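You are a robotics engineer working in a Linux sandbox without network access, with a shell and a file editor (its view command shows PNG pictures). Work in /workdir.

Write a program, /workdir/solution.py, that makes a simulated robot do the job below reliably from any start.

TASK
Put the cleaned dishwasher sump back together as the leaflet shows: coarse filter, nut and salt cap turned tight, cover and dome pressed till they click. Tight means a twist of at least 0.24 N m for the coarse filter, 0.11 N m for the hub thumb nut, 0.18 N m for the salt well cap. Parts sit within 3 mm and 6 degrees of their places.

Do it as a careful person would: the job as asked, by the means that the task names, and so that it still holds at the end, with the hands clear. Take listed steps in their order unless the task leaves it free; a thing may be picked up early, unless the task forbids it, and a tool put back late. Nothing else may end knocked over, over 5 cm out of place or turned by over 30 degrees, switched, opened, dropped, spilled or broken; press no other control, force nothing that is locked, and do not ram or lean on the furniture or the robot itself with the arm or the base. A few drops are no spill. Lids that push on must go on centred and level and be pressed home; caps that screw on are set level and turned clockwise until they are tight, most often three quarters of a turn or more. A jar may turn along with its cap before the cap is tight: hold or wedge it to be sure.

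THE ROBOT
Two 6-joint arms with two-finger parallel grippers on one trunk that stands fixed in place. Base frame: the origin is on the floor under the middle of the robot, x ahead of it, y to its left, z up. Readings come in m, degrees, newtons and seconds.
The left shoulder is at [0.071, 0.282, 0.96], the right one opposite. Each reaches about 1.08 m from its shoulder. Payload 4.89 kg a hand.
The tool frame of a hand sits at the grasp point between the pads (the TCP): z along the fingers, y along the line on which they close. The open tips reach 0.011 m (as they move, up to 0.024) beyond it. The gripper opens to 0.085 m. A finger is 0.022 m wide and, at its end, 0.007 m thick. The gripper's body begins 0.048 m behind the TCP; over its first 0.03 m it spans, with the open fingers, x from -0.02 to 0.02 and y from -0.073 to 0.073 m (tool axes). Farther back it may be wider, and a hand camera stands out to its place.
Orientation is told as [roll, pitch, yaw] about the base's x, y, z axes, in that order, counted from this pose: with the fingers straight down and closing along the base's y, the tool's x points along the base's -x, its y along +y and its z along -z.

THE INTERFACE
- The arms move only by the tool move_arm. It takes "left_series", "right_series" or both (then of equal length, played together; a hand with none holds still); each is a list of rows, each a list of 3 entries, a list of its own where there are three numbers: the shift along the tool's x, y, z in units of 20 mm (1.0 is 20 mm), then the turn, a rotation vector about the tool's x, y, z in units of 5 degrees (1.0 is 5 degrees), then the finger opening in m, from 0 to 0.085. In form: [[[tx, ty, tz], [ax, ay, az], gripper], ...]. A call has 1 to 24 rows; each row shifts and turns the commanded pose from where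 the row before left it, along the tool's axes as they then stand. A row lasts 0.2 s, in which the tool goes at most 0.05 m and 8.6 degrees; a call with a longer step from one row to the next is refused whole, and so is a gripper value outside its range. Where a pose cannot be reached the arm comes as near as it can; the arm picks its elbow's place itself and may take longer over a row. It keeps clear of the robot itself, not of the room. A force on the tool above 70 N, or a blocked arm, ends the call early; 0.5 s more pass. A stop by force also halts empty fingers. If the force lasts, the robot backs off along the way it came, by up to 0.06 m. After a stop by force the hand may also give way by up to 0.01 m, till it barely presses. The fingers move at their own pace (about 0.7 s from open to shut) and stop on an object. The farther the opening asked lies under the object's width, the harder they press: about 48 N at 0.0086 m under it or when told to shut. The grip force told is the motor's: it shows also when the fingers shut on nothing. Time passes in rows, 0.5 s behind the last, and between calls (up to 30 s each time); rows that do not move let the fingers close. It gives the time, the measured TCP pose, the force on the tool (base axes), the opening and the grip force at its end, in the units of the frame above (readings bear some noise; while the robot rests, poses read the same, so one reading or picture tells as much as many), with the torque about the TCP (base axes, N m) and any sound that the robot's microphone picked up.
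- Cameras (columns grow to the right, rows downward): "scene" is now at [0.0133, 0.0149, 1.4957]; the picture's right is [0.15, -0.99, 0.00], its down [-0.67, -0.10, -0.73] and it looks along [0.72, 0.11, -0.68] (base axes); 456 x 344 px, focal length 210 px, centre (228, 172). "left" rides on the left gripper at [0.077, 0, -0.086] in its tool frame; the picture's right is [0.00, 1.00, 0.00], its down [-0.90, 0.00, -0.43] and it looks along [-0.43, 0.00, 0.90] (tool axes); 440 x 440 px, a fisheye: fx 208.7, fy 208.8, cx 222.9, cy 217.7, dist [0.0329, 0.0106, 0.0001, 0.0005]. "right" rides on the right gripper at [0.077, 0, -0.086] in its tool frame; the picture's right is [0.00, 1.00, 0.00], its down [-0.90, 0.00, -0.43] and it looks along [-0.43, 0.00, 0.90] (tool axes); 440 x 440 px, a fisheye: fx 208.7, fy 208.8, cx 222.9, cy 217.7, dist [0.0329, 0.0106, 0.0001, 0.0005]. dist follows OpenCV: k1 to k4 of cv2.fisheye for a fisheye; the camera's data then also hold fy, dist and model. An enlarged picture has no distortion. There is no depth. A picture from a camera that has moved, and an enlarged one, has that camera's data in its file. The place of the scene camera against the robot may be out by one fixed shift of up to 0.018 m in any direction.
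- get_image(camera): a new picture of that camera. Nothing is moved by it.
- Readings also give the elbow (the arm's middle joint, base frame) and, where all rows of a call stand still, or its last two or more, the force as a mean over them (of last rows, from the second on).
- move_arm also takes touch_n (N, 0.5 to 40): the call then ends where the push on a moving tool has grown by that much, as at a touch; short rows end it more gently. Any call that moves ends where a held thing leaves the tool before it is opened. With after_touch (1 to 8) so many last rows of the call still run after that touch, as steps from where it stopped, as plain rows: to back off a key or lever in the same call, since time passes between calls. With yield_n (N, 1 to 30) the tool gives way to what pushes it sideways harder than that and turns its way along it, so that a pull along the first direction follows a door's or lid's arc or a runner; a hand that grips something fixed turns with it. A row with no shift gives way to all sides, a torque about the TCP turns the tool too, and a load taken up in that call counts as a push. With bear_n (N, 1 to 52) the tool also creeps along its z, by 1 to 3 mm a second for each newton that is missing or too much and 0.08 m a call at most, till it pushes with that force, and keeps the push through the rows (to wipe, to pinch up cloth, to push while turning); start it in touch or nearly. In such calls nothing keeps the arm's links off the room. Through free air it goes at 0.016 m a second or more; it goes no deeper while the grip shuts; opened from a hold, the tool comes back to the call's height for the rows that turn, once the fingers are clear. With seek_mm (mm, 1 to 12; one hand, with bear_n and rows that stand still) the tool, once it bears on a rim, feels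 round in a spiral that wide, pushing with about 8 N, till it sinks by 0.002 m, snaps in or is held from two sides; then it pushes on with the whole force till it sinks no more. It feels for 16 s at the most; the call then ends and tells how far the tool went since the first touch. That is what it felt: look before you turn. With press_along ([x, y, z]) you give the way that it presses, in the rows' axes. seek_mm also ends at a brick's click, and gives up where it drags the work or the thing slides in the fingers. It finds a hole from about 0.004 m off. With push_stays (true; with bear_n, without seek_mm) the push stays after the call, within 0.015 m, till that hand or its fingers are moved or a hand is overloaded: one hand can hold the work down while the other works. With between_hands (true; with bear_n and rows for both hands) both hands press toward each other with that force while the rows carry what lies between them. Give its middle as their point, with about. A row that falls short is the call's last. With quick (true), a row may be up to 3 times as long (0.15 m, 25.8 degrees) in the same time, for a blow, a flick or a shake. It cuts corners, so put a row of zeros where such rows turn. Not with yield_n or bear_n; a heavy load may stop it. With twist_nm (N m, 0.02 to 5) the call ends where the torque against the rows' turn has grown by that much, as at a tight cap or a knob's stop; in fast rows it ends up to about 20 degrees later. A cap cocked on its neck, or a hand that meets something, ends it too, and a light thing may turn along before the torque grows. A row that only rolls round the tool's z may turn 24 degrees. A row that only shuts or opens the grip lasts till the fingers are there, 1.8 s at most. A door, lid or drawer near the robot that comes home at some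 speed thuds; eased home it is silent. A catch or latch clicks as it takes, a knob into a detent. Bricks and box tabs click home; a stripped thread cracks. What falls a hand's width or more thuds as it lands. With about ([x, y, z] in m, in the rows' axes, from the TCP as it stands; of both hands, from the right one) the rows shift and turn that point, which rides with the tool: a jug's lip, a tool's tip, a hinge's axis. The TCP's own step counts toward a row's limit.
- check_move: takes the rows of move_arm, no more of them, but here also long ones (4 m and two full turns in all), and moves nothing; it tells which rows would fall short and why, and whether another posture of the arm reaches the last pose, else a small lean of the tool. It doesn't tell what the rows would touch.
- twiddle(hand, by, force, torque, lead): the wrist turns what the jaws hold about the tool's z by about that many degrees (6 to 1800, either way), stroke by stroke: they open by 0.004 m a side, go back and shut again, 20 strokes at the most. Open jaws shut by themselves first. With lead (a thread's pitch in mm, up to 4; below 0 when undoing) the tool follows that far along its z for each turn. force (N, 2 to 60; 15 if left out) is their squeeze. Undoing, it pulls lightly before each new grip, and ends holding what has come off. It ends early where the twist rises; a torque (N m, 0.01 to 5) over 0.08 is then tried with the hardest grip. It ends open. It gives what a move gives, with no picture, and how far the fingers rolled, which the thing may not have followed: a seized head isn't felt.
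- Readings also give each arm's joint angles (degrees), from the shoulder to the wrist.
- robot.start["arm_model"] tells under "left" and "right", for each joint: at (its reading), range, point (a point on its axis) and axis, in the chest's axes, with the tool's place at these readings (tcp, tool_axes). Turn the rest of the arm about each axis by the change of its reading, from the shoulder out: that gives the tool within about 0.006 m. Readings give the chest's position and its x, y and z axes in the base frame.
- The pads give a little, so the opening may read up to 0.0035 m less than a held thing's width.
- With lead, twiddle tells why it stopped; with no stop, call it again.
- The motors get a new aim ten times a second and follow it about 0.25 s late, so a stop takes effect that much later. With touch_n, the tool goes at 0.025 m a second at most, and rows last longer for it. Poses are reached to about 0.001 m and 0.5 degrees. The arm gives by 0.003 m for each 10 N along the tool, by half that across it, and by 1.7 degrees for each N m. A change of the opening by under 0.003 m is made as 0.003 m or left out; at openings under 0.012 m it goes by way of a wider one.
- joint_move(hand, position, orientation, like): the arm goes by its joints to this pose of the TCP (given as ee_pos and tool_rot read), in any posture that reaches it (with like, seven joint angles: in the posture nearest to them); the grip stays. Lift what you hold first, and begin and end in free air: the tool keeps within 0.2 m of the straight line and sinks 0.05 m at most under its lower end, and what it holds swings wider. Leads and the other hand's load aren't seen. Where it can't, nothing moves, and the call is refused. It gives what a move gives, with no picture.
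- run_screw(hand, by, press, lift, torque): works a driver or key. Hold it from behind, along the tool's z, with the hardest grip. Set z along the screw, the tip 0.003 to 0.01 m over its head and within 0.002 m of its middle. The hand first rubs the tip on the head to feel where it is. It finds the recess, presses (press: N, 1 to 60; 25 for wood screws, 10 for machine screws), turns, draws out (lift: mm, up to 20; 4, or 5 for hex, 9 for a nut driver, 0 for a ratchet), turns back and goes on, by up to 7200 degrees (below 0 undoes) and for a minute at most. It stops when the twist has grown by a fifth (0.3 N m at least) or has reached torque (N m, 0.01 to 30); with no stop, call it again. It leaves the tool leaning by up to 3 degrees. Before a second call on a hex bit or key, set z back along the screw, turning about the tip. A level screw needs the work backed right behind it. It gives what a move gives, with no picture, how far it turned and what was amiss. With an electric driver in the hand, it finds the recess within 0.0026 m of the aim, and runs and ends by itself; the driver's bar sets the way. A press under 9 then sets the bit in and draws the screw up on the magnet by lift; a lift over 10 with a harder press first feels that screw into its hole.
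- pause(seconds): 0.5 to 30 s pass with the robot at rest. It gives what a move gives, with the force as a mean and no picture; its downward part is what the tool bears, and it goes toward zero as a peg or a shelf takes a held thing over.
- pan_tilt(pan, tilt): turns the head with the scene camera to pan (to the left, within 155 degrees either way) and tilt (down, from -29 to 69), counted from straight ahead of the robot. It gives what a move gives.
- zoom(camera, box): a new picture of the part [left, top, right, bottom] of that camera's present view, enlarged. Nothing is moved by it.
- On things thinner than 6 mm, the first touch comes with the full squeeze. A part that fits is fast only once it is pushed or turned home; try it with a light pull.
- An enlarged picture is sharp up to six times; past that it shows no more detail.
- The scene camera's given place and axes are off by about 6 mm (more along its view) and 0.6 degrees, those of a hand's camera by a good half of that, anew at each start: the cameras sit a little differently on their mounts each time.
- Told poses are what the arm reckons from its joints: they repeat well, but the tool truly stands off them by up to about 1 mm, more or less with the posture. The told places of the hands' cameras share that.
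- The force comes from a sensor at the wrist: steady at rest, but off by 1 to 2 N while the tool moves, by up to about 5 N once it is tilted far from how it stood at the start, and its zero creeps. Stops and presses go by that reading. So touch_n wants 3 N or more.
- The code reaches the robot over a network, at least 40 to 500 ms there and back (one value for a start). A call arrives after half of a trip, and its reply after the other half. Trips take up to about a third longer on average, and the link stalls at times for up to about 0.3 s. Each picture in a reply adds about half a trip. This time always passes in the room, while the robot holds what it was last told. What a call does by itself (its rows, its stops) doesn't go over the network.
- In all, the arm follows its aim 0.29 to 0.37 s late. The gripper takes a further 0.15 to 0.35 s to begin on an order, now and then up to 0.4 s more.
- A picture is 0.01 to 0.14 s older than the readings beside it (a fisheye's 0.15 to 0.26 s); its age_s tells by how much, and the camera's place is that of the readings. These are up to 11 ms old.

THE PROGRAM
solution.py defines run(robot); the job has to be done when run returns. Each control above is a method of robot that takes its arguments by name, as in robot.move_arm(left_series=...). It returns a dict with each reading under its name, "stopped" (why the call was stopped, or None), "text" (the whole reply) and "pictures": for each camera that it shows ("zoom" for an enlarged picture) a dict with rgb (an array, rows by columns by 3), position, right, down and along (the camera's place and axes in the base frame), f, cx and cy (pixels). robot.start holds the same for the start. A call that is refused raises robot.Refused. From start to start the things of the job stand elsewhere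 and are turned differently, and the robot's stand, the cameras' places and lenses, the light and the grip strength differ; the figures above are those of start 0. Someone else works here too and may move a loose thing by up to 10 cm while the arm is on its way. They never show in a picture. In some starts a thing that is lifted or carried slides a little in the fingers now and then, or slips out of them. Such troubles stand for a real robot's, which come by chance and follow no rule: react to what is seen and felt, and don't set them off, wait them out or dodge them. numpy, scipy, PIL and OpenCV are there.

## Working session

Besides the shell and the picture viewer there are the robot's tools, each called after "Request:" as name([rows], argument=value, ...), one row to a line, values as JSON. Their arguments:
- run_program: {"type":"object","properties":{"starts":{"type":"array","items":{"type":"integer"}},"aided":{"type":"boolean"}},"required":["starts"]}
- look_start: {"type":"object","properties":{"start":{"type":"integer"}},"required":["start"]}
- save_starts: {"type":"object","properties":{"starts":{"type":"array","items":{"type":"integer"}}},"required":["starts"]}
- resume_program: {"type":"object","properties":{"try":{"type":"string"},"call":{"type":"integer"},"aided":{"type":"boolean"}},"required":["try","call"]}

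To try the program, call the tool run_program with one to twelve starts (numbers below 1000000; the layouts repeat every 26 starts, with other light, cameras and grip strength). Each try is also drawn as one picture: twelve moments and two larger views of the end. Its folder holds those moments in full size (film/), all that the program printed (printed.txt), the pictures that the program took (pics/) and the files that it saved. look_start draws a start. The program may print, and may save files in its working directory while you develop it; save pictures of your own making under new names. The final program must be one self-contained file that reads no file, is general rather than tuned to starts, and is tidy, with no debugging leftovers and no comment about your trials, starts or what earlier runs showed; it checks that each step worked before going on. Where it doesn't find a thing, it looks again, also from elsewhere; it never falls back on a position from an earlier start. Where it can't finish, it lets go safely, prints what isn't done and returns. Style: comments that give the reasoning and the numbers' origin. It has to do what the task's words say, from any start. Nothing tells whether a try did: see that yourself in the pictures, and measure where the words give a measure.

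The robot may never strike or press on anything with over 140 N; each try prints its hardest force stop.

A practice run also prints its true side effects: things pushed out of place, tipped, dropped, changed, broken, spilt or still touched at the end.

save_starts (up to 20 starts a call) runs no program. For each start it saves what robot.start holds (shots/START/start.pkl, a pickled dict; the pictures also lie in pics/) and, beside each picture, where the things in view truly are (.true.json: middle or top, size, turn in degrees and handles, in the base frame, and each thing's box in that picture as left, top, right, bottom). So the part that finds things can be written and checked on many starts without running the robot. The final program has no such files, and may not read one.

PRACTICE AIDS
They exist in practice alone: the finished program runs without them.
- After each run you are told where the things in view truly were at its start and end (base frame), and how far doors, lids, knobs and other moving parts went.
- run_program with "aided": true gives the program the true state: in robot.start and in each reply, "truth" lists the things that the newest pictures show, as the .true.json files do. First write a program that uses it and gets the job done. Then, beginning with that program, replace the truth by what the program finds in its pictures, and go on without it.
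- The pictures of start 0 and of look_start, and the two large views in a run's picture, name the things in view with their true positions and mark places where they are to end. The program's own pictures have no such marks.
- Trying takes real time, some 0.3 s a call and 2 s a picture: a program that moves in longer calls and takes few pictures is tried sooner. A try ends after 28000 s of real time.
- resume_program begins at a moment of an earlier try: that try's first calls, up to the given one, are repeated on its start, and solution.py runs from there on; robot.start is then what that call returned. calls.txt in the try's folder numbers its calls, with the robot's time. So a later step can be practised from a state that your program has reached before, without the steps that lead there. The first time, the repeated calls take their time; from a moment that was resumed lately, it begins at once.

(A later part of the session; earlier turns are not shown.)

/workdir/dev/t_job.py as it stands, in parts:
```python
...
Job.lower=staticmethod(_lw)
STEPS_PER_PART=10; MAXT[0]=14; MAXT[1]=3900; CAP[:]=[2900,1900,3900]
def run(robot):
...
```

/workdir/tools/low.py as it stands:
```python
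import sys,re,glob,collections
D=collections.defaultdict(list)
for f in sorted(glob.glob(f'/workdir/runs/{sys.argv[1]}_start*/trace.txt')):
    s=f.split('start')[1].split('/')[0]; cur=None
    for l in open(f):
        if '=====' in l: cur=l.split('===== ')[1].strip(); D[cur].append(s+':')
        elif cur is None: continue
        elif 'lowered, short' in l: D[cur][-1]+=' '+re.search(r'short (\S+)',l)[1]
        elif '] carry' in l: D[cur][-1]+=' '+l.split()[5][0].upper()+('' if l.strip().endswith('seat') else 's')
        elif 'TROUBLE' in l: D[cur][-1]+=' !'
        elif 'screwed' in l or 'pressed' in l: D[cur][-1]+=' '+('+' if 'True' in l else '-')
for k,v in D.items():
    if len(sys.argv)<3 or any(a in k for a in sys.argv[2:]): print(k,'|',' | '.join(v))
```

```bash
cd /workdir; cat src/h_job.py src/i_run.py dev/log.py
```

```text
# ----------------------------------------------------------------------- job

STEPS_PER_PART = 16
GRIPS_PER_THREAD = 40


class Job:
    """Takes each part to its seat and fastens it; what is seen after one step decides the next."""

    def __init__(self, robot):
        self.scene = Scene(robot)

    def prepare(self):
        scene, (right, left) = self.scene, self.scene.arms
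        scene.find_board(scene.find_pan() + scene.calibrate(right, 6))
        scene.find_screen()
        if scene.comes_forward(left):
            scene.calibrate(left, 5)
        scene.find_parts()

    def seat_of(self, part):
        return self.scene.pan.pose @ part.seat

    def misfit(self, part):
        """How far the part is beside its seat and above it, and by how many degrees it leans or is turned."""
        seat = self.seat_of(part)
        away = part.centre() - part.centre(seat)
        turned = 0 if part.round else min(abs(wrap(heading(part.pose) - heading(pose))) for pose in seat @ part.spins)
        return np.linalg.norm(away[:2]), away[2], max(tilt(part.pose), turned)

    def install(self, part):
        grasps, reason, fastenings, doubtful = grasps_of(part), None, 0, False
        for _ in range(STEPS_PER_PART):
            try:
                if reason:
                    self.scene.locate_pan()
                self.scene.locate(part)
                reason, (beside, above, degrees) = None, self.misfit(part)
                # A part that is not down stands 4 mm too high or leans, and the seats leave under 2 mm of play sideways.
                if part.fast and beside < 4.5 * MM and abs(above) < 3 * MM and degrees < 4.5:
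                    part.seated = True
                    return
                # Pictures are now and then off by 3 mm, so a near miss is looked at again before anything is undone.
                doubtful = not doubtful and part.fast and beside < 8 * MM and abs(above) < 6 * MM
                if doubtful:
                    continue
                if part.soft:
                    started = beside < 6 * MM and degrees < 35 and above < part.entry
                else:
                    started = (part.click or part.twist) and beside < 4.5 * MM and degrees < 7 and above < part.short + 3 * MM
                # What does not go home in two tries is taken off and set on anew.
                if started and fastenings < 2:
                    fastenings += 1
                    self.screw(part, grasps) if part.twist else self.press(part)
                else:
                    fastenings = 0
                    self.carry(part, self.next_carry(part, grasps))
            except Trouble as trouble:
                reason = trouble
                self.let_go()
        raise Trouble(reason or f"the {part.name} does not stay in its seat")

    # ---- carrying

    def next_carry(self, part, grasps):
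        left = self.scene.arms[1]
        try:
            return plan_carry(self.scene, part, grasps)
        except Trouble:
            if left.calibrated or self.scene.over_pan(part.centre()):
                raise
            left.turn_elbow_down()
            return plan_fetch(self.scene, part, left)

    def carry(self, part, carry):
        arm, grasp = carry.arm, carry.start.grasps[carry.index]
        take, leave = carry.start.best_tool(arm, carry.index), carry.end.best_tool(arm, carry.index)
        part.pose = take @ inverse(grasp.tool)      # the same pose but for the part's symmetry
        if carry.end.entry:
            leave = inverse(self.scene.pan.pose) @ leave
            self.scene.locate_seat(part, arm)
            leave = self.scene.pan.pose @ leave
        taken_at, clicks = self.pick(arm, part, grasp, take, carry.start.top), arm.clicks
        try:
            self.put(arm, part, grasp, leave, carry.end)
        except Trouble:
            if self.holds(arm, grasp) and not self.scene.over_pan(part.centre(carry.start.pose)):
                self.put(arm, part, grasp, taken_at, carry.start)
            raise
        part.fast |= part.click and arm.clicks > clicks

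    @staticmethod
    def holds(arm, grasp):
        """Empty fingers go to the opening asked. A rigid part stops them at its width, rubber at half of it."""
        least = 0.3 * grasp.width if arm.held and arm.held.soft else grasp.width - 2.8 * MM
        return arm.held is not None and least < arm.gap < grasp.width + 2.8 * MM and arm.squeeze > 5

    def pick(self, arm, part, grasp, tool, top):
        """Returns the tool pose at which the part was taken."""
        arm.opening = min(grasp.width + 2 * PLAY, 0.085)
        arm.travel(arm.above(tool, top))
        if arm.feel(arm.above(tool, 25 * MM), 4) > 3 * MM:
            raise Trouble(f"something is in the way to the {part.name}")
        if arm.calibrated:
            # Someone may have moved it meanwhile, and this hand's own camera tells best where the fingers must go.
            view = arm.zoom(part.centre(), part.shape.radius + 0.012, rest=2)
            seen = fit(part, part.pose, [view], uncertainty(1, 0.3, 1, 2), others=self.scene.solid_things(part))
            moved = part.centre(seen.pose) - part.centre()
            if seen.quality < 0.7 * FOUND or np.linalg.norm(moved) > 4 * MM:
                raise Trouble(f"the {part.name} is no longer where it was")
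            part.pose, tool = shift(*moved) @ part.pose, shift(*moved) @ tool
        # Rubber is squeezed out of a shallow grip, so there the tips go down as far as they can.
        deeper = MM * part.soft
        if arm.feel(arm.above(tool, 13 * MM), 4) > 2 * MM or arm.feel(raised(tool, -deeper), 4, step=0.003) > 2 * MM + deeper:
            raise Trouble(f"the fingers do not get round the {part.name}")
        arm.set_opening(grasp.width - SQUEEZE)
        arm.held, arm.in_hand = part, inverse(arm.pose) @ part.pose
        # The pan weighs some 20 N, and a part that is caught in it would lift it.
        guarded = top if self.scene.over_pan(part.centre()) else 10 * MM
        if self.holds(arm, grasp) and arm.feel(arm.above(tool, guarded), 7, step=0.004) > 3 * MM and self.holds(arm, grasp):
            part.fast |= part.click
            raise Trouble(f"the {part.name} does not come free")
        if not self.holds(arm, grasp):
            raise Trouble(f"the {part.name} is not in the fingers")
        part.fast = part.loose_fit
        if arm.move(arm.above(tool, top), step=0.012) or not self.holds(arm, grasp):
            raise Trouble(f"the {part.name} has slipped out of the fingers")
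        return tool

    def look_in_hand(self, arm, grasp):
        """Updates how the part sits in the fingers. The pads fix it sideways, but it can slide and swing between them."""
        part, tip = arm.held, np.array([[0, 0, tip_reach(grasp.width) - 3 * MM]])
        pose = arm.pose @ arm.in_hand
        view = arm.zoom(part.centre(pose), min(part.shape.radius + 0.012, 0.11), rest=2)
        pivot, axes = apply(arm.pose, tip)[0], arm.pose[:3, [2, 0, 1]]

        def prior(*spreads):
            to_pivot = np.eye(6)
            to_pivot[:3, 3:] = np.cross(np.eye(3), pivot - pose[:3, 3]).T
            return to_pivot.T @ uncertainty(*spreads, axes) @ to_pivot

        # The pads turn a knurled hub to its nearest flat.
        spins = turn("z", np.zeros(1) if part.round else np.arange(-12, 13, 1.5))
        still = best_fit(part, pose @ spins, [view], prior(0.7, 0.7, 0.7, 0.7))
        along, down = np.meshgrid(np.arange(-12, 13, 3) * MM, np.arange(-3, 13, 3) * MM)
        guesses = [pose]
        for most in (6, 60):
            slides = combine(arm.pose @ shift(*tip[0]), shift(along, 0, down), turn("y", np.arange(-most, most + 1, 6)),
                             shift(*-tip[0]) @ arm.in_hand, spins[::2])
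            guesses += search(part, slides, [view], 3 * MM, keep=2, lean=0.5)
        # One picture tells little of depth, so a big swing has to fit clearly better than a small one.
        slid = max((fit(part, guess, [view], prior(4, 1, 3, 15)) for guess in guesses),
                   key=lambda f: f.quality - angle_between(f.pose[:3, 2], pose[:3, 2]) / 250)
        seen = slid if slid.quality > still.quality + 0.15 else still
        if seen.quality < 0.7 * FOUND:
            raise Trouble(f"the {part.name} is not to be made out in the fingers")
        part.pose, arm.in_hand = seen.pose, inverse(arm.pose) @ seen.pose

    def aim(self, arm, grasp, goal, site):
        """The tool pose that puts the held part at the goal. A round one is spun as suits the arm."""
        part = arm.held
        spins = np.arange(-30, 31, 7.5) if part.round else np.zeros(1)
        if part.round:
            spins = spins + heading(inverse(goal) @ arm.pose @ arm.in_hand)
        tools = goal @ turn("z", spins) @ inverse(arm.in_hand)
        # It is set down by touch, so the fingers may end a little higher than planned.
        costs = site.rate(arm, raised(tools, 2 * MM)[None], [grasp])[0] + np.abs(spins - spins.mean()) / 10
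        if not np.isfinite(costs.min()):
            raise Trouble(f"the {part.name} has slid too far in the fingers")
        return tools[costs.argmin()]

    def put(self, arm, part, grasp, tool, site):
        goal = tool @ inverse(grasp.tool)
        if not part.round and arm.calibrated:
            # The fingers may have turned it as they shut, and its ends reach far.
            self.look_in_hand(arm, grasp)
            tool = self.aim(arm, grasp, goal, site)
        arm.travel(arm.above(tool, site.top))
        for _ in range(2):
            if not self.holds(arm, grasp):
                raise Trouble(f"the {part.name} has slipped out of the fingers")
            if arm.calibrated:
                self.look_in_hand(arm, grasp)
                tool = self.aim(arm, grasp, goal, site)
                arm.move(arm.sparing(raised(tool, site.top)))
            weight = arm.force[2]
            short, before = self.lower(arm, tool, site), site.entry + 7 * MM
            # A part that bears on a rim is felt in; there may be more rims farther down.
            for _ in range(3 if site.entry and not part.soft else 0):
                if site.low + 2 * MM < short < before - 2 * MM and self.holds(arm, grasp):
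                    arm.rest(3, seek_mm=4, **arm.pressing(8))
                    arm.unload(weight)
                    short, before = self.lower(arm, frame(arm.pose[:3, :3], [*arm.pose[:2, 3], tool[2, 3]]), site), short
            if short < site.low + 2 * MM or not site.entry or not self.holds(arm, grasp):
                break
            if arm.feel(raised(arm.pose, site.top - short), 7, step=0.003) > 3 * MM:
                break   # its thread has caught it
        else:
            raise Trouble(f"the {part.name} does not go into its seat")
        arm.unload(weight)
        arm.held = None
        arm.set_opening(grasp.width + 2 * PLAY)
        if site.entry and not (part.click or part.twist):
            part.pose = goal
        arm.move(arm.above(arm.pose, 10 * MM), step=0.004)
        arm.move(arm.above(tool, site.top), step=0.012)

    @staticmethod
    def lower(arm, tool, site):
        """Goes down till it touches, slowly from where that may happen. Returns the height left."""
        for height in site.entry + np.array([11, 4]) * MM:
            if arm.pose[2, 3] > tool[2, 3] + height + 2 * MM and arm.feel(arm.above(tool, height)) > 2 * MM:
                break
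        else:
            # The arm gives by 1.5 mm before it feels 5 N.
            arm.feel(raised(tool, -6 * MM), step=0.002)
        return arm.pose[2, 3] - tool[2, 3]

    def let_go(self):
        """After trouble: sets down whatever is still held, and lifts the hands clear."""
        for arm in self.scene.arms:
            if arm.held and arm.squeeze > 5 and arm.gap > 2 * MM:
                weight = arm.force[2]
                arm.feel(raised(arm.pose, self.scene.board.pose[2, 3] - arm.pose[2, 3]), 4, step=0.003)
                arm.unload(weight)
            elif arm.held:
                arm.held.lose()
            if arm.held:
                arm.held = None
                arm.set_opening(arm.gap + 2 * PLAY)
            height = self.scene.clutter.pose[2, 3] + 0.11 - arm.pose[2, 3]
            if height > 0 and not arm.parked:
                arm.feel(arm.above(arm.pose, height), 10)

    # ---- fastening

    def press(self, part):
        """Push fits take up to 45 N; the push grows only till the click is heard or the seal is down."""
        _, above, degrees = self.misfit(part)
        height = max(above, 0) + part.shape.radius * math.sin(math.radians(degrees)) + 2 * MM
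        site = Site(self.scene, part, self.seat_of(part), pushes_on(part), entry=height)
        costs = {arm: site.costs[arm].min(1) + [push.cost for push in site.grasps] + 0.5 * arm.parked for arm in site.costs}
        arm = min(costs, key=lambda a: costs[a].min())
        if not np.isfinite(costs[arm].min()):
            raise Trouble(f"no finger reaches the {part.name}")
        index, clicks = costs[arm].argmin(), arm.clicks
        arm.opening, tool = site.grasps[index].width, site.best_tool(arm, index)
        arm.travel(raised(tool, site.top))
        if abs(self.lower(arm, tool, site)) < height + 3 * MM:
            for newtons in (15, 28, 40, 52):
                if arm.clicks == clicks and (part.click or arm.pose[2, 3] > tool[2, 3] + MM):
                    arm.rest(8, **arm.pressing(newtons))
        part.fast |= arm.pose[2, 3] < tool[2, 3] + 2 * MM if part.soft else arm.clicks > clicks
        arm.move(raised(tool, site.top), step=0.01)
        part.pose = self.seat_of(part)

    def best_stroke(self, part, grasps):
        """Arm, grasp, first spin and arc (degrees) for turning the part clockwise in long strokes."""
        grasps = [grasp for grasp in grasps if grasp.tool[2, 2] < -0.7]
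        site = Site(self.scene, part, self.seat_of(part), grasps, entry=part.short)
        count, strokes = len(part.spins), []
        for arm, costs in site.costs.items():
            for length in range(2, count * 2 // 3):
                worst = np.max([np.roll(costs, i, 1) for i in range(length + 1)], 0)
                total = worst + np.array([grasp.cost for grasp in grasps])[:, None] + 16 / length + 0.2 * arm.parked
                index, first = np.unravel_index(total.argmin(), total.shape)
                strokes.append((total.min(), arm, grasps[index], first * 360 / count, length * 360 / count))
        cost, *stroke = min(strokes, key=lambda s: s[0])
        if not np.isfinite(cost):
            raise Trouble(f"no hand can turn the {part.name}")
        return (*stroke, site.top)

    def screw(self, part, grasps):
        """Turns the part about its own axis: in long strokes till it is snug, then in small steps till it is tight.

        The wrist's zero wanders with the pose, so the twist is measured against the open hand in the same place.
        """
        arm, grasp, first, arc, top = self.best_stroke(part, grasps)
        wanted = 1.25 * part.twist + 0.05   # the reading scatters by 0.03 N m
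        height, turned, snug, squeeze = max(self.misfit(part)[1], 0), 0.0, False, SQUEEZE
        # On its thread the part is centred, so that it tells where the axis is.
        seat = shift(*(part.centre() - part.centre(self.seat_of(part)))[:2]) @ self.seat_of(part)

        def tool_at(spin, above):
            return seat @ shift(z=above) @ turn("z", first - spin) @ grasp.tool

        def progress():
            return (first - heading(inverse(seat) @ arm.pose @ inverse(grasp.tool)) + 30) % 360 - 30

        def twist():
            lever = arm.pose[:3, 3] - seat[:3, 3]
            return arm.torque[2] + np.cross(lever, arm.force)[2]

        arm.opening = grasp.width + 2 * PLAY
        arm.travel(raised(tool_at(0, 0), top))
        if arm.feel(tool_at(0, height + 15 * MM), 4) > 2 * MM or arm.feel(tool_at(0, height), 4) > 2 * MM:
            raise Trouble(f"the fingers do not get round the {part.name}")
        for _ in range(GRIPS_PER_THREAD):
            if progress() > arc - 10:
                arm.follow(tool_at(np.linspace(progress(), 0, math.ceil(progress() / 7.5) + 1)[1:], height), rest=1)
            begun = progress()
            arm.settle(tool_at(begun, height))
            arm.rest(2)
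            free, weight, loads = twist(), arm.force[2], [-np.inf]
            arm.set_opening(grasp.width - squeeze)
            if abs(arm.gap - grasp.width) > 2.8 * MM:
                raise Trouble(f"the {part.name} is not in the fingers")
            gripped = arm.pose[2, 3]
            if snug:
                while min(loads[-2:]) < free + wanted and len(loads) < 11 and progress() < arc:
                    arm.follow([tool_at(progress() + 2.5, arm.pose[2, 3] - tool_at(0, 0)[2, 3])], rest=3)
                    loads.append(twist())
            else:
                spins = np.linspace(begun, arc, math.ceil((arc - begun) / (8 if height > 4 * MM else 5)) + 1)[1:]
                snug = bool(arm.follow(tool_at(spins, height), rest=1, twist_nm=0.15, **arm.pressing(4)))
            turned += progress() - begun
            arm.unload(weight)
            height = max(height + arm.pose[2, 3] - gripped, 0)
            arm.set_opening(grasp.width + 2 * PLAY)
            if len(loads) > 1:
                part.fast = min(loads[-2:]) - twist() > wanted
                snug = loads[-1] - twist() > 0.5 * part.twist
            # A light grip slips before a thread strips, so it is made harder only where it has slipped too soon.
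            if len(loads) > 10:
                squeeze = min(squeeze + 1.5 * MM, 2 * SQUEEZE)
            if part.fast or turned > 3600:
                break
        arm.move(raised(arm.pose, top), step=0.01)
        part.pose = raised(seat, height)


def run(robot):
    job = Job(robot)
    try:
        job.prepare()
        for part in job.scene.parts:
            job.install(part)
    except Trouble as trouble:
        # Later parts cover earlier ones, so it does not go on past a part that is missing.
        print(f"Stopped: {trouble}. Not done:", ", ".join(part.name for part in job.scene.parts if not part.seated))
    with suppress(Trouble):
        job.let_go()
        for arm in job.scene.arms:
            job.scene.park(arm)


# ======== development harness ========
import pickle, time, traceback
np.set_printoptions(precision=2, suppress=True, linewidth=170)
VIEWS=[]; TRUTH={}; TAG=['']; CALLS=[0]; SC=[None]; NOW=[0]
_init=View.__init__
def _vi(self,picture,arm):
    _init(self,picture,arm); self.n=len(VIEWS); sc=arm.scene
    VIEWS.append(dict(picture={k:v for k,v in picture.items() if k!='rgb'},bias=arm.bias,side=arm.side,pose=arm.pose,gap=arm.gap,mount=arm.mount,cast=arm.cast,tag=TAG[0],truth=dict(TRUTH),call=CALLS[0],
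        pan=sc.pan.pose,parts={p.name:(p.pose,p.seated) for p in sc.parts},held=arm.held and arm.held.name,in_hand=arm.in_hand))
View.__init__=_vi
CAP=[2400,1600,3600]; T0=time.time()
class Spy:
    def __init__(s,robot):
        s._r=robot; s.start=robot.start; s.Refused=robot.Refused; s.note(robot.start)
    def note(s,reply):
        t=reply.get('truth') or []
        if isinstance(t,dict): t=t.get('things',[])
        for x in t: TRUTH[x['name']]=x
        NOW[0]=reply.get('time_s',NOW[0])
    def __getattr__(s,name):
        f=getattr(s._r,name)
        def g(**k):
            if NOW[0]>CAP[0] or CALLS[0]>CAP[1] or time.time()-T0>CAP[2]: raise RuntimeError('dev cap')
            r=f(**k); CALLS[0]+=1; s.note(r)
            side='left' if ('left_series' in k or k.get('hand')=='left') else 'right'
            extra=[l for l in r['text'].splitlines() if not l.startswith(('left_','right_','time_s','chest','head pan','truth','elbow'))]
            if name!='zoom':
                _print(CALLS[0],name,side,len(k.get(side+'_series',[])),{a:b for a,b in k.items() if not a.endswith('series') and a!='press_along'},'pos',r.get(side+'_ee_pos'),'rot',r.get(side+'_tool_rot'),'j',r.get(side+'_joint angles'),'F',r.get(side+'_contact_force'),'M',r.get(side+'_ft_torque'),'gap',r.get(side+'_finger_gap'),r.get(side+'_finger_force'),r.get('stopped') or '',' | '.join(extra)[:400],file=CL,flush=True)
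            return r
        return g
TN={'spray arm':'short spray arm'}
def true_of(part): return TRUTH.get(TN.get(part.name,part.name))
def pp(p): return 'None' if p is None else f"{p[:3,3]*1e3} yaw {heading(p):.1f} tilt {tilt(p):.1f}"
_print=print
OUT=open('trace.txt','w'); CL=open('moves.txt','w')
def say(*a):
    _print(f'[{CALLS[0]} {NOW[0]:.0f}s v{len(VIEWS)} c{time.process_time():.0f}]',*a,file=OUT,flush=True)
def dump(sc):
    pickle.dump(dict(views=VIEWS,pan=sc.pan.pose,board=sc.board.pose,truth=TRUTH,mounts={a.side:a.mount for a in sc.arms},casts={a.side:a.cast for a in sc.arms}),open('log.pkl','wb'))
_ti=Trouble.__init__
def _tr(self,*a):
    _ti(self,*a); say('TROUBLE',*a); NT[0]+=1
    if NT[0]>MAXT[0] or time.time()-T0>MAXT[1]: raise RuntimeError('dev abort')
NT=[0]; MAXT=[7,2400]; T0=time.time()
Trouble.__init__=_tr
```

```bash
cd /workdir; sed -i 's/^STEPS_PER_PART=10; MAXT\[0\]=14; MAXT\[1\]=3900; CAP\[:\]=\[2900,1900,3900\]/STEPS_PER_PART=12; MAXT[0]=14; MAXT[1]=3300; CAP[:]=[3400,2300,3300]/' dev/t_job.py; tail -18 dev/t_job.py | head -2; ./mk t_job; cp -r src /tmp/src_031
```

```text
def _lw(arm,tool,site):
    r=_lower(arm,tool,site); say(f'  lowered, short {r*1e3:.1f} F',arm.force); return r
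```

Request:
run_program(starts=[54,58,56,59,61,63], aided=true)

```text
start 54: the program ran to its end; ended at 765 s after 287 calls; force stops 0; side effects: none; picture: runs/031_start54/film.png
truly, at the start (base frame, m): sump pan middle [0.897, -0.07, 0.812], turned -90.0 degrees; check valve middle [0.785, 0.302, 0.759], turned -153.0 degrees; sump sieve middle [0.835, 0.195, 0.761], turned -90.0 degrees; fine filter middle [0.744, 0.176, 0.782], turned -170.0 degrees; bearing ring middle [0.68, -0.452, 0.753], turned 143.0 degrees; short spray arm middle [0.72, -0.07, 0.757], turned -90.0 degrees; float middle [0.969, -0.261, 0.757], turned -136.0 degrees; salt seal middle [0.82, -0.31, 0.753], turned -90.0 degrees; feed pipe middle [1.01, -0.322, 0.784], turned -150.0 degrees; pump cover middle [0.681, 0.296, 0.757], turned 119.0 degrees; coarse filter middle [0.971, 0.21, 0.773], turned 15.0 degrees; hub thumb nut middle [0.699, -0.219, 0.758], turned 30.0 degrees; float dome middle [0.742, -0.379, 0.763], turned -177.0 degrees; salt well cap middle [0.936, -0.39, 0.758], turned -163.0 degrees; sump board middle [0.87, -0.07, 0.75], turned -90.0 degrees
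truly, at the end (base frame, m): sump pan middle [0.897, -0.07, 0.812], turned -90.0 degrees; check valve middle [0.839, 0.015, 0.787], turned -177.0 degrees; sump sieve middle [0.839, -0.02, 0.815], turned -90.0 degrees; fine filter middle [0.838, -0.052, 0.79], turned -180.0 degrees; bearing ring middle [0.68, -0.452, 0.753], turned 143.0 degrees; short spray arm middle [0.72, -0.07, 0.757], turned -90.0 degrees; float middle [0.969, -0.261, 0.757], turned -136.0 degrees; salt seal middle [0.82, -0.31, 0.753], turned -90.0 degrees; feed pipe middle [1.01, -0.322, 0.784], turned -150.0 degrees; pump cover middle [0.839, 0.015, 0.793], turned 114.0 degrees; coarse filter middle [0.971, 0.21, 0.773], turned 15.0 degrees; hub thumb nut middle [0.699, -0.219, 0.758], turned 30.0 degrees; float dome middle [0.742, -0.379, 0.763], turned -177.0 degrees; salt well cap middle [0.936, -0.39, 0.758], turned -163.0 degrees
FAILED

start 58: the program ran to its end; ended at 729 s after 260 calls; force stops 0; side effects: none; picture: runs/031_start58/film.png
truly, at the start (base frame, m): sump pan middle [0.847, -0.02, 0.812], turned -90.0 degrees; check valve middle [0.633, 0.353, 0.759], turned -154.0 degrees; sump sieve middle [0.818, 0.358, 0.761], turned 101.0 degrees; fine filter middle [0.68, 0.25, 0.782], turned -90.0 degrees; bearing ring middle [0.68, -0.22, 0.753], turned -90.0 degrees; short spray arm middle [0.67, -0.02, 0.757], turned -90.0 degrees; float middle [0.795, -0.427, 0.754], turned -77.0 degrees; salt seal middle [0.686, -0.34, 0.753], turned -2.0 degrees; feed pipe middle [0.822, -0.337, 0.784], turned 82.0 degrees; pump cover middle [0.831, 0.215, 0.757], turned -104.0 degrees; coarse filter middle [0.947, 0.258, 0.773], turned -118.0 degrees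; hub thumb nut middle [0.873, -0.407, 0.758], turned -134.0 degrees; float dome middle [0.728, -0.43, 0.761], turned 119.0 degrees; salt well cap middle [0.909, -0.329, 0.758], turned 35.0 degrees
truly, at the end (base frame, m): sump pan middle [0.847, -0.02, 0.812], turned -90.0 degrees; check valve middle [0.789, 0.065, 0.785], turned -163.0 degrees; sump sieve middle [0.818, 0.358, 0.761], turned 101.0 degrees; fine filter middle [0.68, 0.25, 0.782], turned -90.0 degrees; bearing ring middle [0.68, -0.22, 0.753], turned -90.0 degrees; short spray arm middle [0.67, -0.02, 0.757], turned -90.0 degrees; float middle [0.795, -0.427, 0.754], turned -77.0 degrees; salt seal middle [0.686, -0.34, 0.753], turned -2.0 degrees; feed pipe middle [0.822, -0.337, 0.784], turned 82.0 degrees; pump cover middle [0.788, 0.065, 0.793], turned -87.0 degrees; coarse filter middle [0.947, 0.258, 0.773], turned -118.0 degrees; hub thumb nut middle [0.873, -0.407, 0.758], turned -134.0 degrees; float dome middle [0.728, -0.43, 0.761], turned 119.0 degrees; sump board middle [0.82, -0.02, 0.75], turned -90.0 degrees; sump leaflet middle [1.17, -0.034, 0.873], turned -87.0 degrees
FAILED

start 56: the program ran to its end; ended at 1864 s after 722 calls; force stops 0; side effects: none; picture: runs/031_start56/film.png
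truly, at the start (base frame, m): sump pan middle [0.847, 0.13, 0.812], turned -90.0 degrees; check valve middle [0.625, 0.426, 0.759], turned 84.0 degrees; sump sieve middle [0.785, 0.395, 0.761], turned -90.0 degrees; fine filter middle [0.649, 0.344, 0.782], turned 29.0 degrees; bearing ring middle [0.674, -0.035, 0.753], turned 55.0 degrees; short spray arm middle [0.67, 0.13, 0.757], turned -90.0 degrees; float middle [0.776, -0.175, 0.757], turned 141.0 degrees; salt seal middle [0.975, -0.094, 0.753], turned 58.0 degrees; feed pipe middle [0.674, -0.261, 0.784], turned 152.0 degrees; pump cover middle [0.896, 0.413, 0.757], turned 7.0 degrees; coarse filter middle [0.816, 0.525, 0.77], turned 61.0 degrees; hub thumb nut middle [0.717, -0.14, 0.758], turned 22.0 degrees; float dome middle [0.75, -0.073, 0.763], turned -138.0 degrees; salt well cap middle [0.865, -0.242, 0.758], turned 47.0 degrees; sump board middle [0.82, 0.13, 0.75], turned -90.0 degrees
truly, at the end (base frame, m): sump pan middle [0.846, 0.129, 0.812], turned -90.0 degrees; check valve middle [0.788, 0.214, 0.786], turned 45.0 degrees; sump sieve middle [0.788, 0.18, 0.815], turned -90.0 degrees; fine filter middle [0.787, 0.148, 0.79], turned -6.0 degrees; bearing ring middle [0.879, 0.13, 0.843], turned 62.0 degrees; short spray arm middle [0.88, 0.129, 0.855], turned -91.0 degrees; float middle [0.894, 0.029, 0.817], turned 167.0 degrees; salt seal middle [0.785, 0.035, 0.813], turned 40.0 degrees; feed pipe middle [0.92, 0.255, 0.844], turned 37.0 degrees; pump cover middle [0.788, 0.214, 0.793], turned -42.0 degrees; coarse filter middle [0.787, 0.147, 0.808], turned -7.0 degrees; hub thumb nut middle [0.879, 0.129, 0.873], turned 40.0 degrees; float dome middle [0.894, 0.029, 0.824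], turned -93.0 degrees; salt well cap middle [0.784, 0.034, 0.826], turned 67.0 degrees

start 59: the program ran to its end; ended at 2021 s after 770 calls; force stops 1, the hardest at 70 N; side effects: su nut is still touched; picture: runs/031_start59/film.png
truly, at the start (base frame, m): sump pan middle [0.847, 0.03, 0.812], turned -90.0 degrees; check valve middle [0.748, 0.273, 0.759], turned 82.0 degrees; sump sieve middle [0.836, 0.366, 0.761], turned 4.0 degrees; fine filter middle [0.654, 0.413, 0.782], turned -135.0 degrees; short spray arm middle [0.67, 0.03, 0.757], turned -90.0 degrees; float middle [0.723, -0.322, 0.757], turned -171.0 degrees; salt seal middle [0.833, -0.252, 0.753], turned 126.0 degrees; feed pipe middle [0.892, -0.329, 0.784], turned -27.0 degrees; pump cover middle [0.81, 0.265, 0.757], turned 93.0 degrees; coarse filter middle [0.981, 0.232, 0.773], turned 27.0 degrees; hub thumb nut middle [0.695, -0.19, 0.758], turned 139.0 degrees; float dome middle [0.651, -0.311, 0.763], turned 79.0 degrees; salt well cap middle [0.942, -0.248, 0.758], turned 174.0 degrees; sump board middle [0.82, 0.03, 0.75], turned -90.0 degrees
truly, at the end (base frame, m): sump pan middle [0.846, 0.03, 0.812], turned -90.0 degrees; check valve middle [0.788, 0.115, 0.785], turned 81.0 degrees; sump sieve middle [0.788, 0.08, 0.815], turned -90.0 degrees; fine filter middle [0.788, 0.048, 0.79], turned -160.0 degrees; bearing ring middle [0.879, 0.029, 0.843], turned -148.0 degrees; short spray arm middle [0.879, 0.03, 0.855], turned -90.0 degrees; float middle [0.894, -0.07, 0.817], turned -151.0 degrees; salt seal middle [0.784, -0.065, 0.813], turned 137.0 degrees; feed pipe middle [0.921, 0.156, 0.844], turned 1.0 degrees; pump cover middle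 [0.787, 0.115, 0.793], turned 54.0 degrees; coarse filter middle [0.787, 0.048, 0.808], turned -91.0 degrees; hub thumb nut middle [0.879, 0.03, 0.876], turned -10.0 degrees; float dome middle [0.894, -0.071, 0.824], turned 93.0 degrees; salt well cap middle [0.784, -0.065, 0.826], turned -175.0 degrees; sump board middle [0.819, 0.029, 0.75], turned -90.0 degrees; sump leaflet middle [1.164, 0.013, 0.873], turned -87.0 degrees
FAILED

start 61: the program ran to its end; ended at 1929 s after 775 calls; force stops 0; side effects: su nut is still touched; picture: runs/031_start61/film.png
truly, at the start (base frame, m): sump pan middle [0.897, 0.13, 0.812], turned -90.0 degrees; check valve middle [0.906, 0.339, 0.759], turned -162.0 degrees; sump sieve middle [0.874, 0.498, 0.761], turned 40.0 degrees; fine filter middle [0.793, 0.367, 0.782], turned -172.0 degrees; bearing ring middle [0.691, -0.019, 0.753], turned -47.0 degrees; short spray arm middle [0.72, 0.13, 0.757], turned -90.0 degrees; float middle [0.679, -0.153, 0.757], turned 103.0 degrees; salt seal middle [0.814, -0.1, 0.753], turned -55.0 degrees; feed pipe middle [1.013, -0.087, 0.784], turned -29.0 degrees; pump cover middle [0.718, 0.503, 0.757], turned -118.0 degrees; coarse filter middle [0.708, 0.425, 0.773], turned -51.0 degrees; hub thumb nut middle [0.728, -0.102, 0.758], turned 73.0 degrees; float dome middle [0.982, -0.192, 0.763], turned -1.0 degrees; salt well cap middle [0.91, -0.222, 0.758], turned -14.0 degrees
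truly, at the end (base frame, m): sump pan middle [0.897, 0.13, 0.812], turned -90.0 degrees; check valve middle [0.838, 0.215, 0.785], turned -163.0 degrees; sump sieve middle [0.838, 0.181, 0.815], turned -90.0 degrees; fine filter middle [0.837, 0.148, 0.79], turned 146.0 degrees; bearing ring middle [0.929, 0.13, 0.843], turned -33.0 degrees; short spray arm middle [0.931, 0.13, 0.855], turned -90.0 degrees; float middle [0.944, 0.03, 0.817], turned 104.0 degrees; salt seal middle [0.836, 0.035, 0.813], turned -91.0 degrees; feed pipe middle [0.972, 0.255, 0.844], turned -13.0 degrees; pump cover middle [0.838, 0.215, 0.793], turned -107.0 degrees; coarse filter middle [0.838, 0.148, 0.808], turned -169.0 degrees; hub thumb nut middle [0.93, 0.13, 0.873], turned 103.0 degrees; float dome middle [0.945, 0.03, 0.824], turned 26.0 degrees; salt well cap middle [0.835, 0.035, 0.826], turned -14.0 degrees; sump board middle [0.87, 0.13, 0.75], turned -90.0 degrees; sump leaflet middle [1.216, 0.138, 0.873], turned -81.0 degrees
FAILED

start 63: the program ran to its end; ended at 1806 s after 726 calls; force stops 0; side effects: su nut is still touched; picture: runs/031_start63/film.png
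truly, at the start (base frame, m): sump pan middle [0.897, 0.08, 0.812], turned -90.0 degrees; check valve middle [0.697, 0.258, 0.759], turned -148.0 degrees; sump sieve middle [0.876, 0.441, 0.761], turned -26.0 degrees; fine filter middle [0.73, 0.35, 0.782], turned -90.0 degrees; bearing ring middle [0.676, -0.173, 0.753], turned -76.0 degrees; short spray arm middle [0.72, 0.08, 0.757], turned -90.0 degrees; float middle [0.745, -0.176, 0.757], turned 59.0 degrees; salt seal middle [1.015, -0.146, 0.753], turned 50.0 degrees; feed pipe middle [0.875, -0.14, 0.784], turned 39.0 degrees; pump cover middle [0.722, 0.489, 0.754], turned -108.0 degrees; coarse filter middle [0.901, 0.313, 0.773], turned -11.0 degrees; hub thumb nut middle [0.876, -0.192, 0.758], turned -43.0 degrees; float dome middle [0.717, -0.311, 0.763], turned 57.0 degrees; salt well cap middle [0.995, -0.272, 0.758], turned -110.0 degrees; sump board middle [0.87, 0.08, 0.75], turned -90.0 degrees
truly, at the end (base frame, m): sump pan middle [0.897, 0.079, 0.812], turned -90.0 degrees; check valve middle [0.839, 0.164, 0.785], turned -155.0 degrees; sump sieve middle [0.839, 0.128, 0.815], turned -90.0 degrees; fine filter middle [0.838, 0.097, 0.79], turned -35.0 degrees; bearing ring middle [0.93, 0.079, 0.843], turned -46.0 degrees; short spray arm middle [0.93, 0.08, 0.855], turned -90.0 degrees; float middle [0.945, -0.022, 0.817], turned 80.0 degrees; salt seal middle [0.836, -0.015, 0.813], turned 39.0 degrees; feed pipe middle [0.971, 0.204, 0.844], turned 71.0 degrees; pump cover middle [0.839, 0.164, 0.793], turned 154.0 degrees; coarse filter middle [0.838, 0.097, 0.808], turned 136.0 degrees; hub thumb nut middle [0.93, 0.079, 0.881], turned -5.0 degrees; float dome middle [0.945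, -0.021, 0.824], turned 71.0 degrees; salt well cap middle [0.835, -0.016, 0.826], turned -100.0 degrees; sump board middle [0.87, 0.08, 0.75], turned -90.0 degrees; sump leaflet middle [1.199, 0.102, 0.873], turned -87.0 degrees
FAILED
```

```bash
cd /workdir; for s in 54 58 56 59 61 63; do echo "== $s"; tail -n 7 runs/031_start$s/trace.txt | cut -c1-220; done
```

```text
== 54
    raise Trouble(f"the {self.side} arm has no room to swing round")
          ~~~~~~~^^^^^^^^^^^^^^^^^^^^^^^^^^^^^^^^^^^^^^^^^^^^^^^^^^^
  File "solution.py", line 2257, in _tr
    if NT[0]>MAXT[0] or time.time()-T0>MAXT[1]: raise RuntimeError('dev abort')
                                                ^^^^^^^^^^^^^^^^^^^^^^^^^^^^^^^
RuntimeError: dev abort

== 58
    raise Trouble(f"no grasp brings the {part.name} to its seat")
          ~~~~~~~^^^^^^^^^^^^^^^^^^^^^^^^^^^^^^^^^^^^^^^^^^^^^^^^
  File "solution.py", line 2257, in _tr
    if NT[0]>MAXT[0] or time.time()-T0>MAXT[1]: raise RuntimeError('dev abort')
                                                ^^^^^^^^^^^^^^^^^^^^^^^^^^^^^^^
RuntimeError: dev abort

== 56
[614 1566s v151 c352]   in hand [-0.06 -0.05  1.94] [ 0.19 -0.18 -0.27]  truth-err [-0.67 -0.84  2.57] ttilt 1 [0.74, 0.77, 0.77, 0.78, 0.76, 0.46]
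[618 1573s v151 c352]   lowered, short 12.8 F [-0.8  0.6  1.1]
[625 1586s v153 c355] inspect hub thumb nut True [879.23 128.72 878.03] yaw -15.1 tilt 0.0  truth-err [-0.78 -0.28  2.03] ttilt 0 beside 0.2 above 12.5 deg 0.0 [0.81, 0.77, 0.81, 0.77]
[625 1586s v153 c356] stroke left pitch 0 w32 c0.8 tipz 7.0 (np.float64(195.0), 225.0)
[717 1849s v153 c357] screwed True
[721 1856s v155 c361] inspect hub thumb nut True [879.27 128.85 865.36] yaw -90.2 tilt 0.0  truth-err [ 0.26 -0.15  1.36] ttilt 0 beside 0.1 above -0.2 deg 0.0 [0.81, 0.8, 0.81, 0.8]
[722 1864s v155 c361] ALL DONE
== 59
    return getattr(self.robot, control)(**arguments)
           ~~~~~~~~~~~~~~~~~~~~~~~~~~~~^^^^^^^^^^^^^
  File "solution.py", line 2237, in g
    if NOW[0]>CAP[0] or CALLS[0]>CAP[1] or time.time()-T0>CAP[2]: raise RuntimeError('dev cap')
                                                                  ^^^^^^^^^^^^^^^^^^^^^^^^^^^^^
RuntimeError: dev cap

== 61
    return getattr(self.robot, control)(**arguments)
           ~~~~~~~~~~~~~~~~~~~~~~~~~~~~^^^^^^^^^^^^^
  File "solution.py", line 2237, in g
    if NOW[0]>CAP[0] or CALLS[0]>CAP[1] or time.time()-T0>CAP[2]: raise RuntimeError('dev cap')
                                                                  ^^^^^^^^^^^^^^^^^^^^^^^^^^^^^
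RuntimeError: dev cap

== 63
    return getattr(self.robot, control)(**arguments)
           ~~~~~~~~~~~~~~~~~~~~~~~~~~~~^^^^^^^^^^^^^
  File "solution.py", line 2237, in g
    if NOW[0]>CAP[0] or CALLS[0]>CAP[1] or time.time()-T0>CAP[2]: raise RuntimeError('dev cap')
                                                                  ^^^^^^^^^^^^^^^^^^^^^^^^^^^^^
RuntimeError: dev cap
```

```bash
cd /workdir; python tools/low.py 031; for s in 54 58; do echo "== $s"; grep -v "^  \|^Trace" runs/031_start$s/trace.txt | grep -n "TROUBLE\|=====\|carry" | cut -c1-160 | head -30; done; ps aux --sort=-%cpu | head -5 | cut -c1-150
```

```text
check valve | 54: R ! 0.4 R ! 0.3 R 5.9 0.9 | 56: L 6.1 -0.3 | 58: R 6.0 -1.7 | 59: L 6.7 0.1 | 61: L 6.8 -0.4 | 63: L 0.0
pump cover | 54: R 1.6 0.3 + | 56: L 0.5 -0.1 + | 58: R 1.2 -0.5 + | 59: L 1.2 0.4 + | 61: L 1.6 0.4 + | 63: L 1.9 0.5 +
sump sieve | 54: R 0.7 | 56: L -0.7 | 58: ! ! ! ! ! ! ! ! ! ! ! ! ! ! ! | 59: L 4.6 2.9 2.1 1.7 | 61: L 4.6 0.4 | 63: L 0.0
fine filter | 54: R 1.1 | 56: L -0.5 | 59: R 0.8 | 61: L 0.9 | 63: L 0.3
coarse filter | 54: ! ! ! ! ! ! ! ! ! ! ! ! ! | 56: L 2.7 + | 59: L 32.4 2.5 + | 61: Ls 0.3 L 10.1 9.7 5.8 + | 63: L 5.9 +
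feed pipe | 56: L ! Ls -0.5 L -0.9 | 59: R 0.4 | 61: Rs 1.1 L 0.5 | 63: L -0.1
salt seal | 56: R 16.8 13.4 + | 59: R ! R 18.4 14.5 + | 61: L 18.6 16.5 + | 63: R 17.9 13.0 +
float | 56: L 0.1 | 59: R 2.0 | 61: L 0.6 | 63: R 0.4
salt well cap | 56: R 7.5 + | 59: R 6.9 + | 61: R 8.0 + | 63: R 6.4 +
float dome | 56: L 1.0 0.6 + | 59: R ! R 1.9 -0.6 + | 61: R 3.2 1.0 + | 63: R 1.3 0.3 +
bearing ring | 56: L -0.8 | 59: R 0.2 | 61: L -0.2 | 63: L 0.1
spray arm | 56: L 1.2 | 59: R 25.9 -2.3 L 0.7 | 61: L 1.5 | 63: L 2.5 -3.7 L 0.1
hub thumb nut | 56: L 12.8 + | 59: L 12.6 | 61: L 12.3 | 63: L 11.9
== 54
17:[38 96s v17 c82] ===== check valve
19:[42 134s v19 c86] carry right 3.6 pitch 32 w11 c1.9 tipz 14.4 seat
23:[59 170s v23 c88] TROUBLE the check valve has slid too far in the fingers
28:[75 200s v27 c94] carry right 3.7 pitch 32 w11 c1.9 tipz 14.4 seat
32:[91 234s v31 c97] TROUBLE the check valve has slid too far in the fingers
37:[108 268s v35 c103] carry right 3.7 pitch 32 w11 c1.9 tipz 14.4 seat
44:[138 338s v41 c108] ===== pump cover
46:[142 349s v43 c114] carry right 1.6 pitch 16 w39 c1.3 tipz 7.4 seat
55:[180 429s v51 c122] ===== sump sieve
57:[184 438s v53 c126] carry right 3.3 pitch 32 w11 c1.9 tipz 17.4 seat
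64:[213 488s v60 c133] ===== fine filter
66:[217 497s v62 c139] carry right 2.1 pitch 8 w51 c1.5 tipz 59.7 seat
72:[245 557s v68 c146] ===== coarse filter
74:[249 566s v70 c166] TROUBLE no grasp brings the coarse filter to its seat
75:[253 596s v70 c166] TROUBLE the left arm does not swing round
76:[254 598s v70 c166] TROUBLE the left arm did not get through (stopped in row 3 (left hand): the arm was blocked (forearm on something outside); the commanded
77:[255 599s v70 c166] TROUBLE the left arm did not get through (stopped in row 3 (left hand): the arm was blocked; the commanded pose is now the measured one)
78:[256 601s v70 c167] TROUBLE the left arm did not get through (stopped in row 3 (left hand): the arm was blocked (forearm on something outside); the commanded
81:[262 612s v73 c189] TROUBLE no grasp brings the coarse filter to its seat
82:[264 640s v73 c193] TROUBLE the left arm has no room to swing round
85:[270 655s v76 c214] TROUBLE no grasp brings the coarse filter to its seat
86:[272 682s v76 c219] TROUBLE the left arm has no room to swing round
89:[278 697s v79 c240] TROUBLE no grasp brings the coarse filter to its seat
90:[280 724s v79 c245] TROUBLE the left arm has no room to swing round
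93:[286 740s v82 c266] TROUBLE no grasp brings the coarse filter to its seat
94:[287 765s v82 c270] TROUBLE the left arm has no room to swing round
== 58
17:[41 118s v19 c109] ===== check valve
19:[45 158s v21 c114] carry right 2.7 pitch 16 w11 c2.1 tipz 16.6 seat
26:[74 236s v27 c119] ===== pump cover
28:[78 246s v29 c125] carry right 2.4 pitch 24 w39 c1.7 tipz 8.4 seat
37:[116 334s v37 c136] ===== sump sieve
39:[120 346s v39 c148] TROUBLE no grasp brings the sump sieve to its seat
40:[134 387s v39 c148] TROUBLE the left arm does not swing round
43:[140 400s v42 c161] TROUBLE no grasp brings the sump sieve to its seat
44:[154 442s v42 c161] TROUBLE the left arm does not swing round
47:[160 455s v45 c174] TROUBLE no grasp brings the sump sieve to its seat
48:[174 497s v45 c174] TROUBLE the left arm does not swing round
51:[180 510s v48 c186] TROUBLE no grasp brings the sump sieve to its seat
52:[194 551s v48 c186] TROUBLE the left arm does not swing round
55:[200 563s v51 c200] TROUBLE no grasp brings the sump sieve to its seat
56:[214 606s v51 c200] TROUBLE the left arm does not swing round
59:[220 619s v54 c212] TROUBLE no grasp brings the sump sieve to its seat
60:[234 660s v54 c212] TROUBLE the left arm does not swing round
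63:[240 673s v57 c225] TROUBLE no grasp brings the sump sieve to its seat
64:[254 715s v57 c225] TROUBLE the left arm does not swing round
67:[260 728s v60 c237] TROUBLE no grasp brings the sump sieve to its seat
USER       PID %CPU %MEM    VSZ   RSS TTY      STAT START   TIME COMMAND
root         1  0.2  0.3  67324 14816 ?        S<Ll Dec30   4:42 /process_api --firecracker-init --addr 0.0.0.0:2024 --max-ws-buffer-size 32768 --bloc
root     22339  0.0  0.0      0     0 ?        I    20:39   0:00 [kworker/0:2-cgroup_pidlist_destroy]
root     22342  0.0  0.0      0     0 ?        I    20:53   0:00 [kworker/1:2-events]
```

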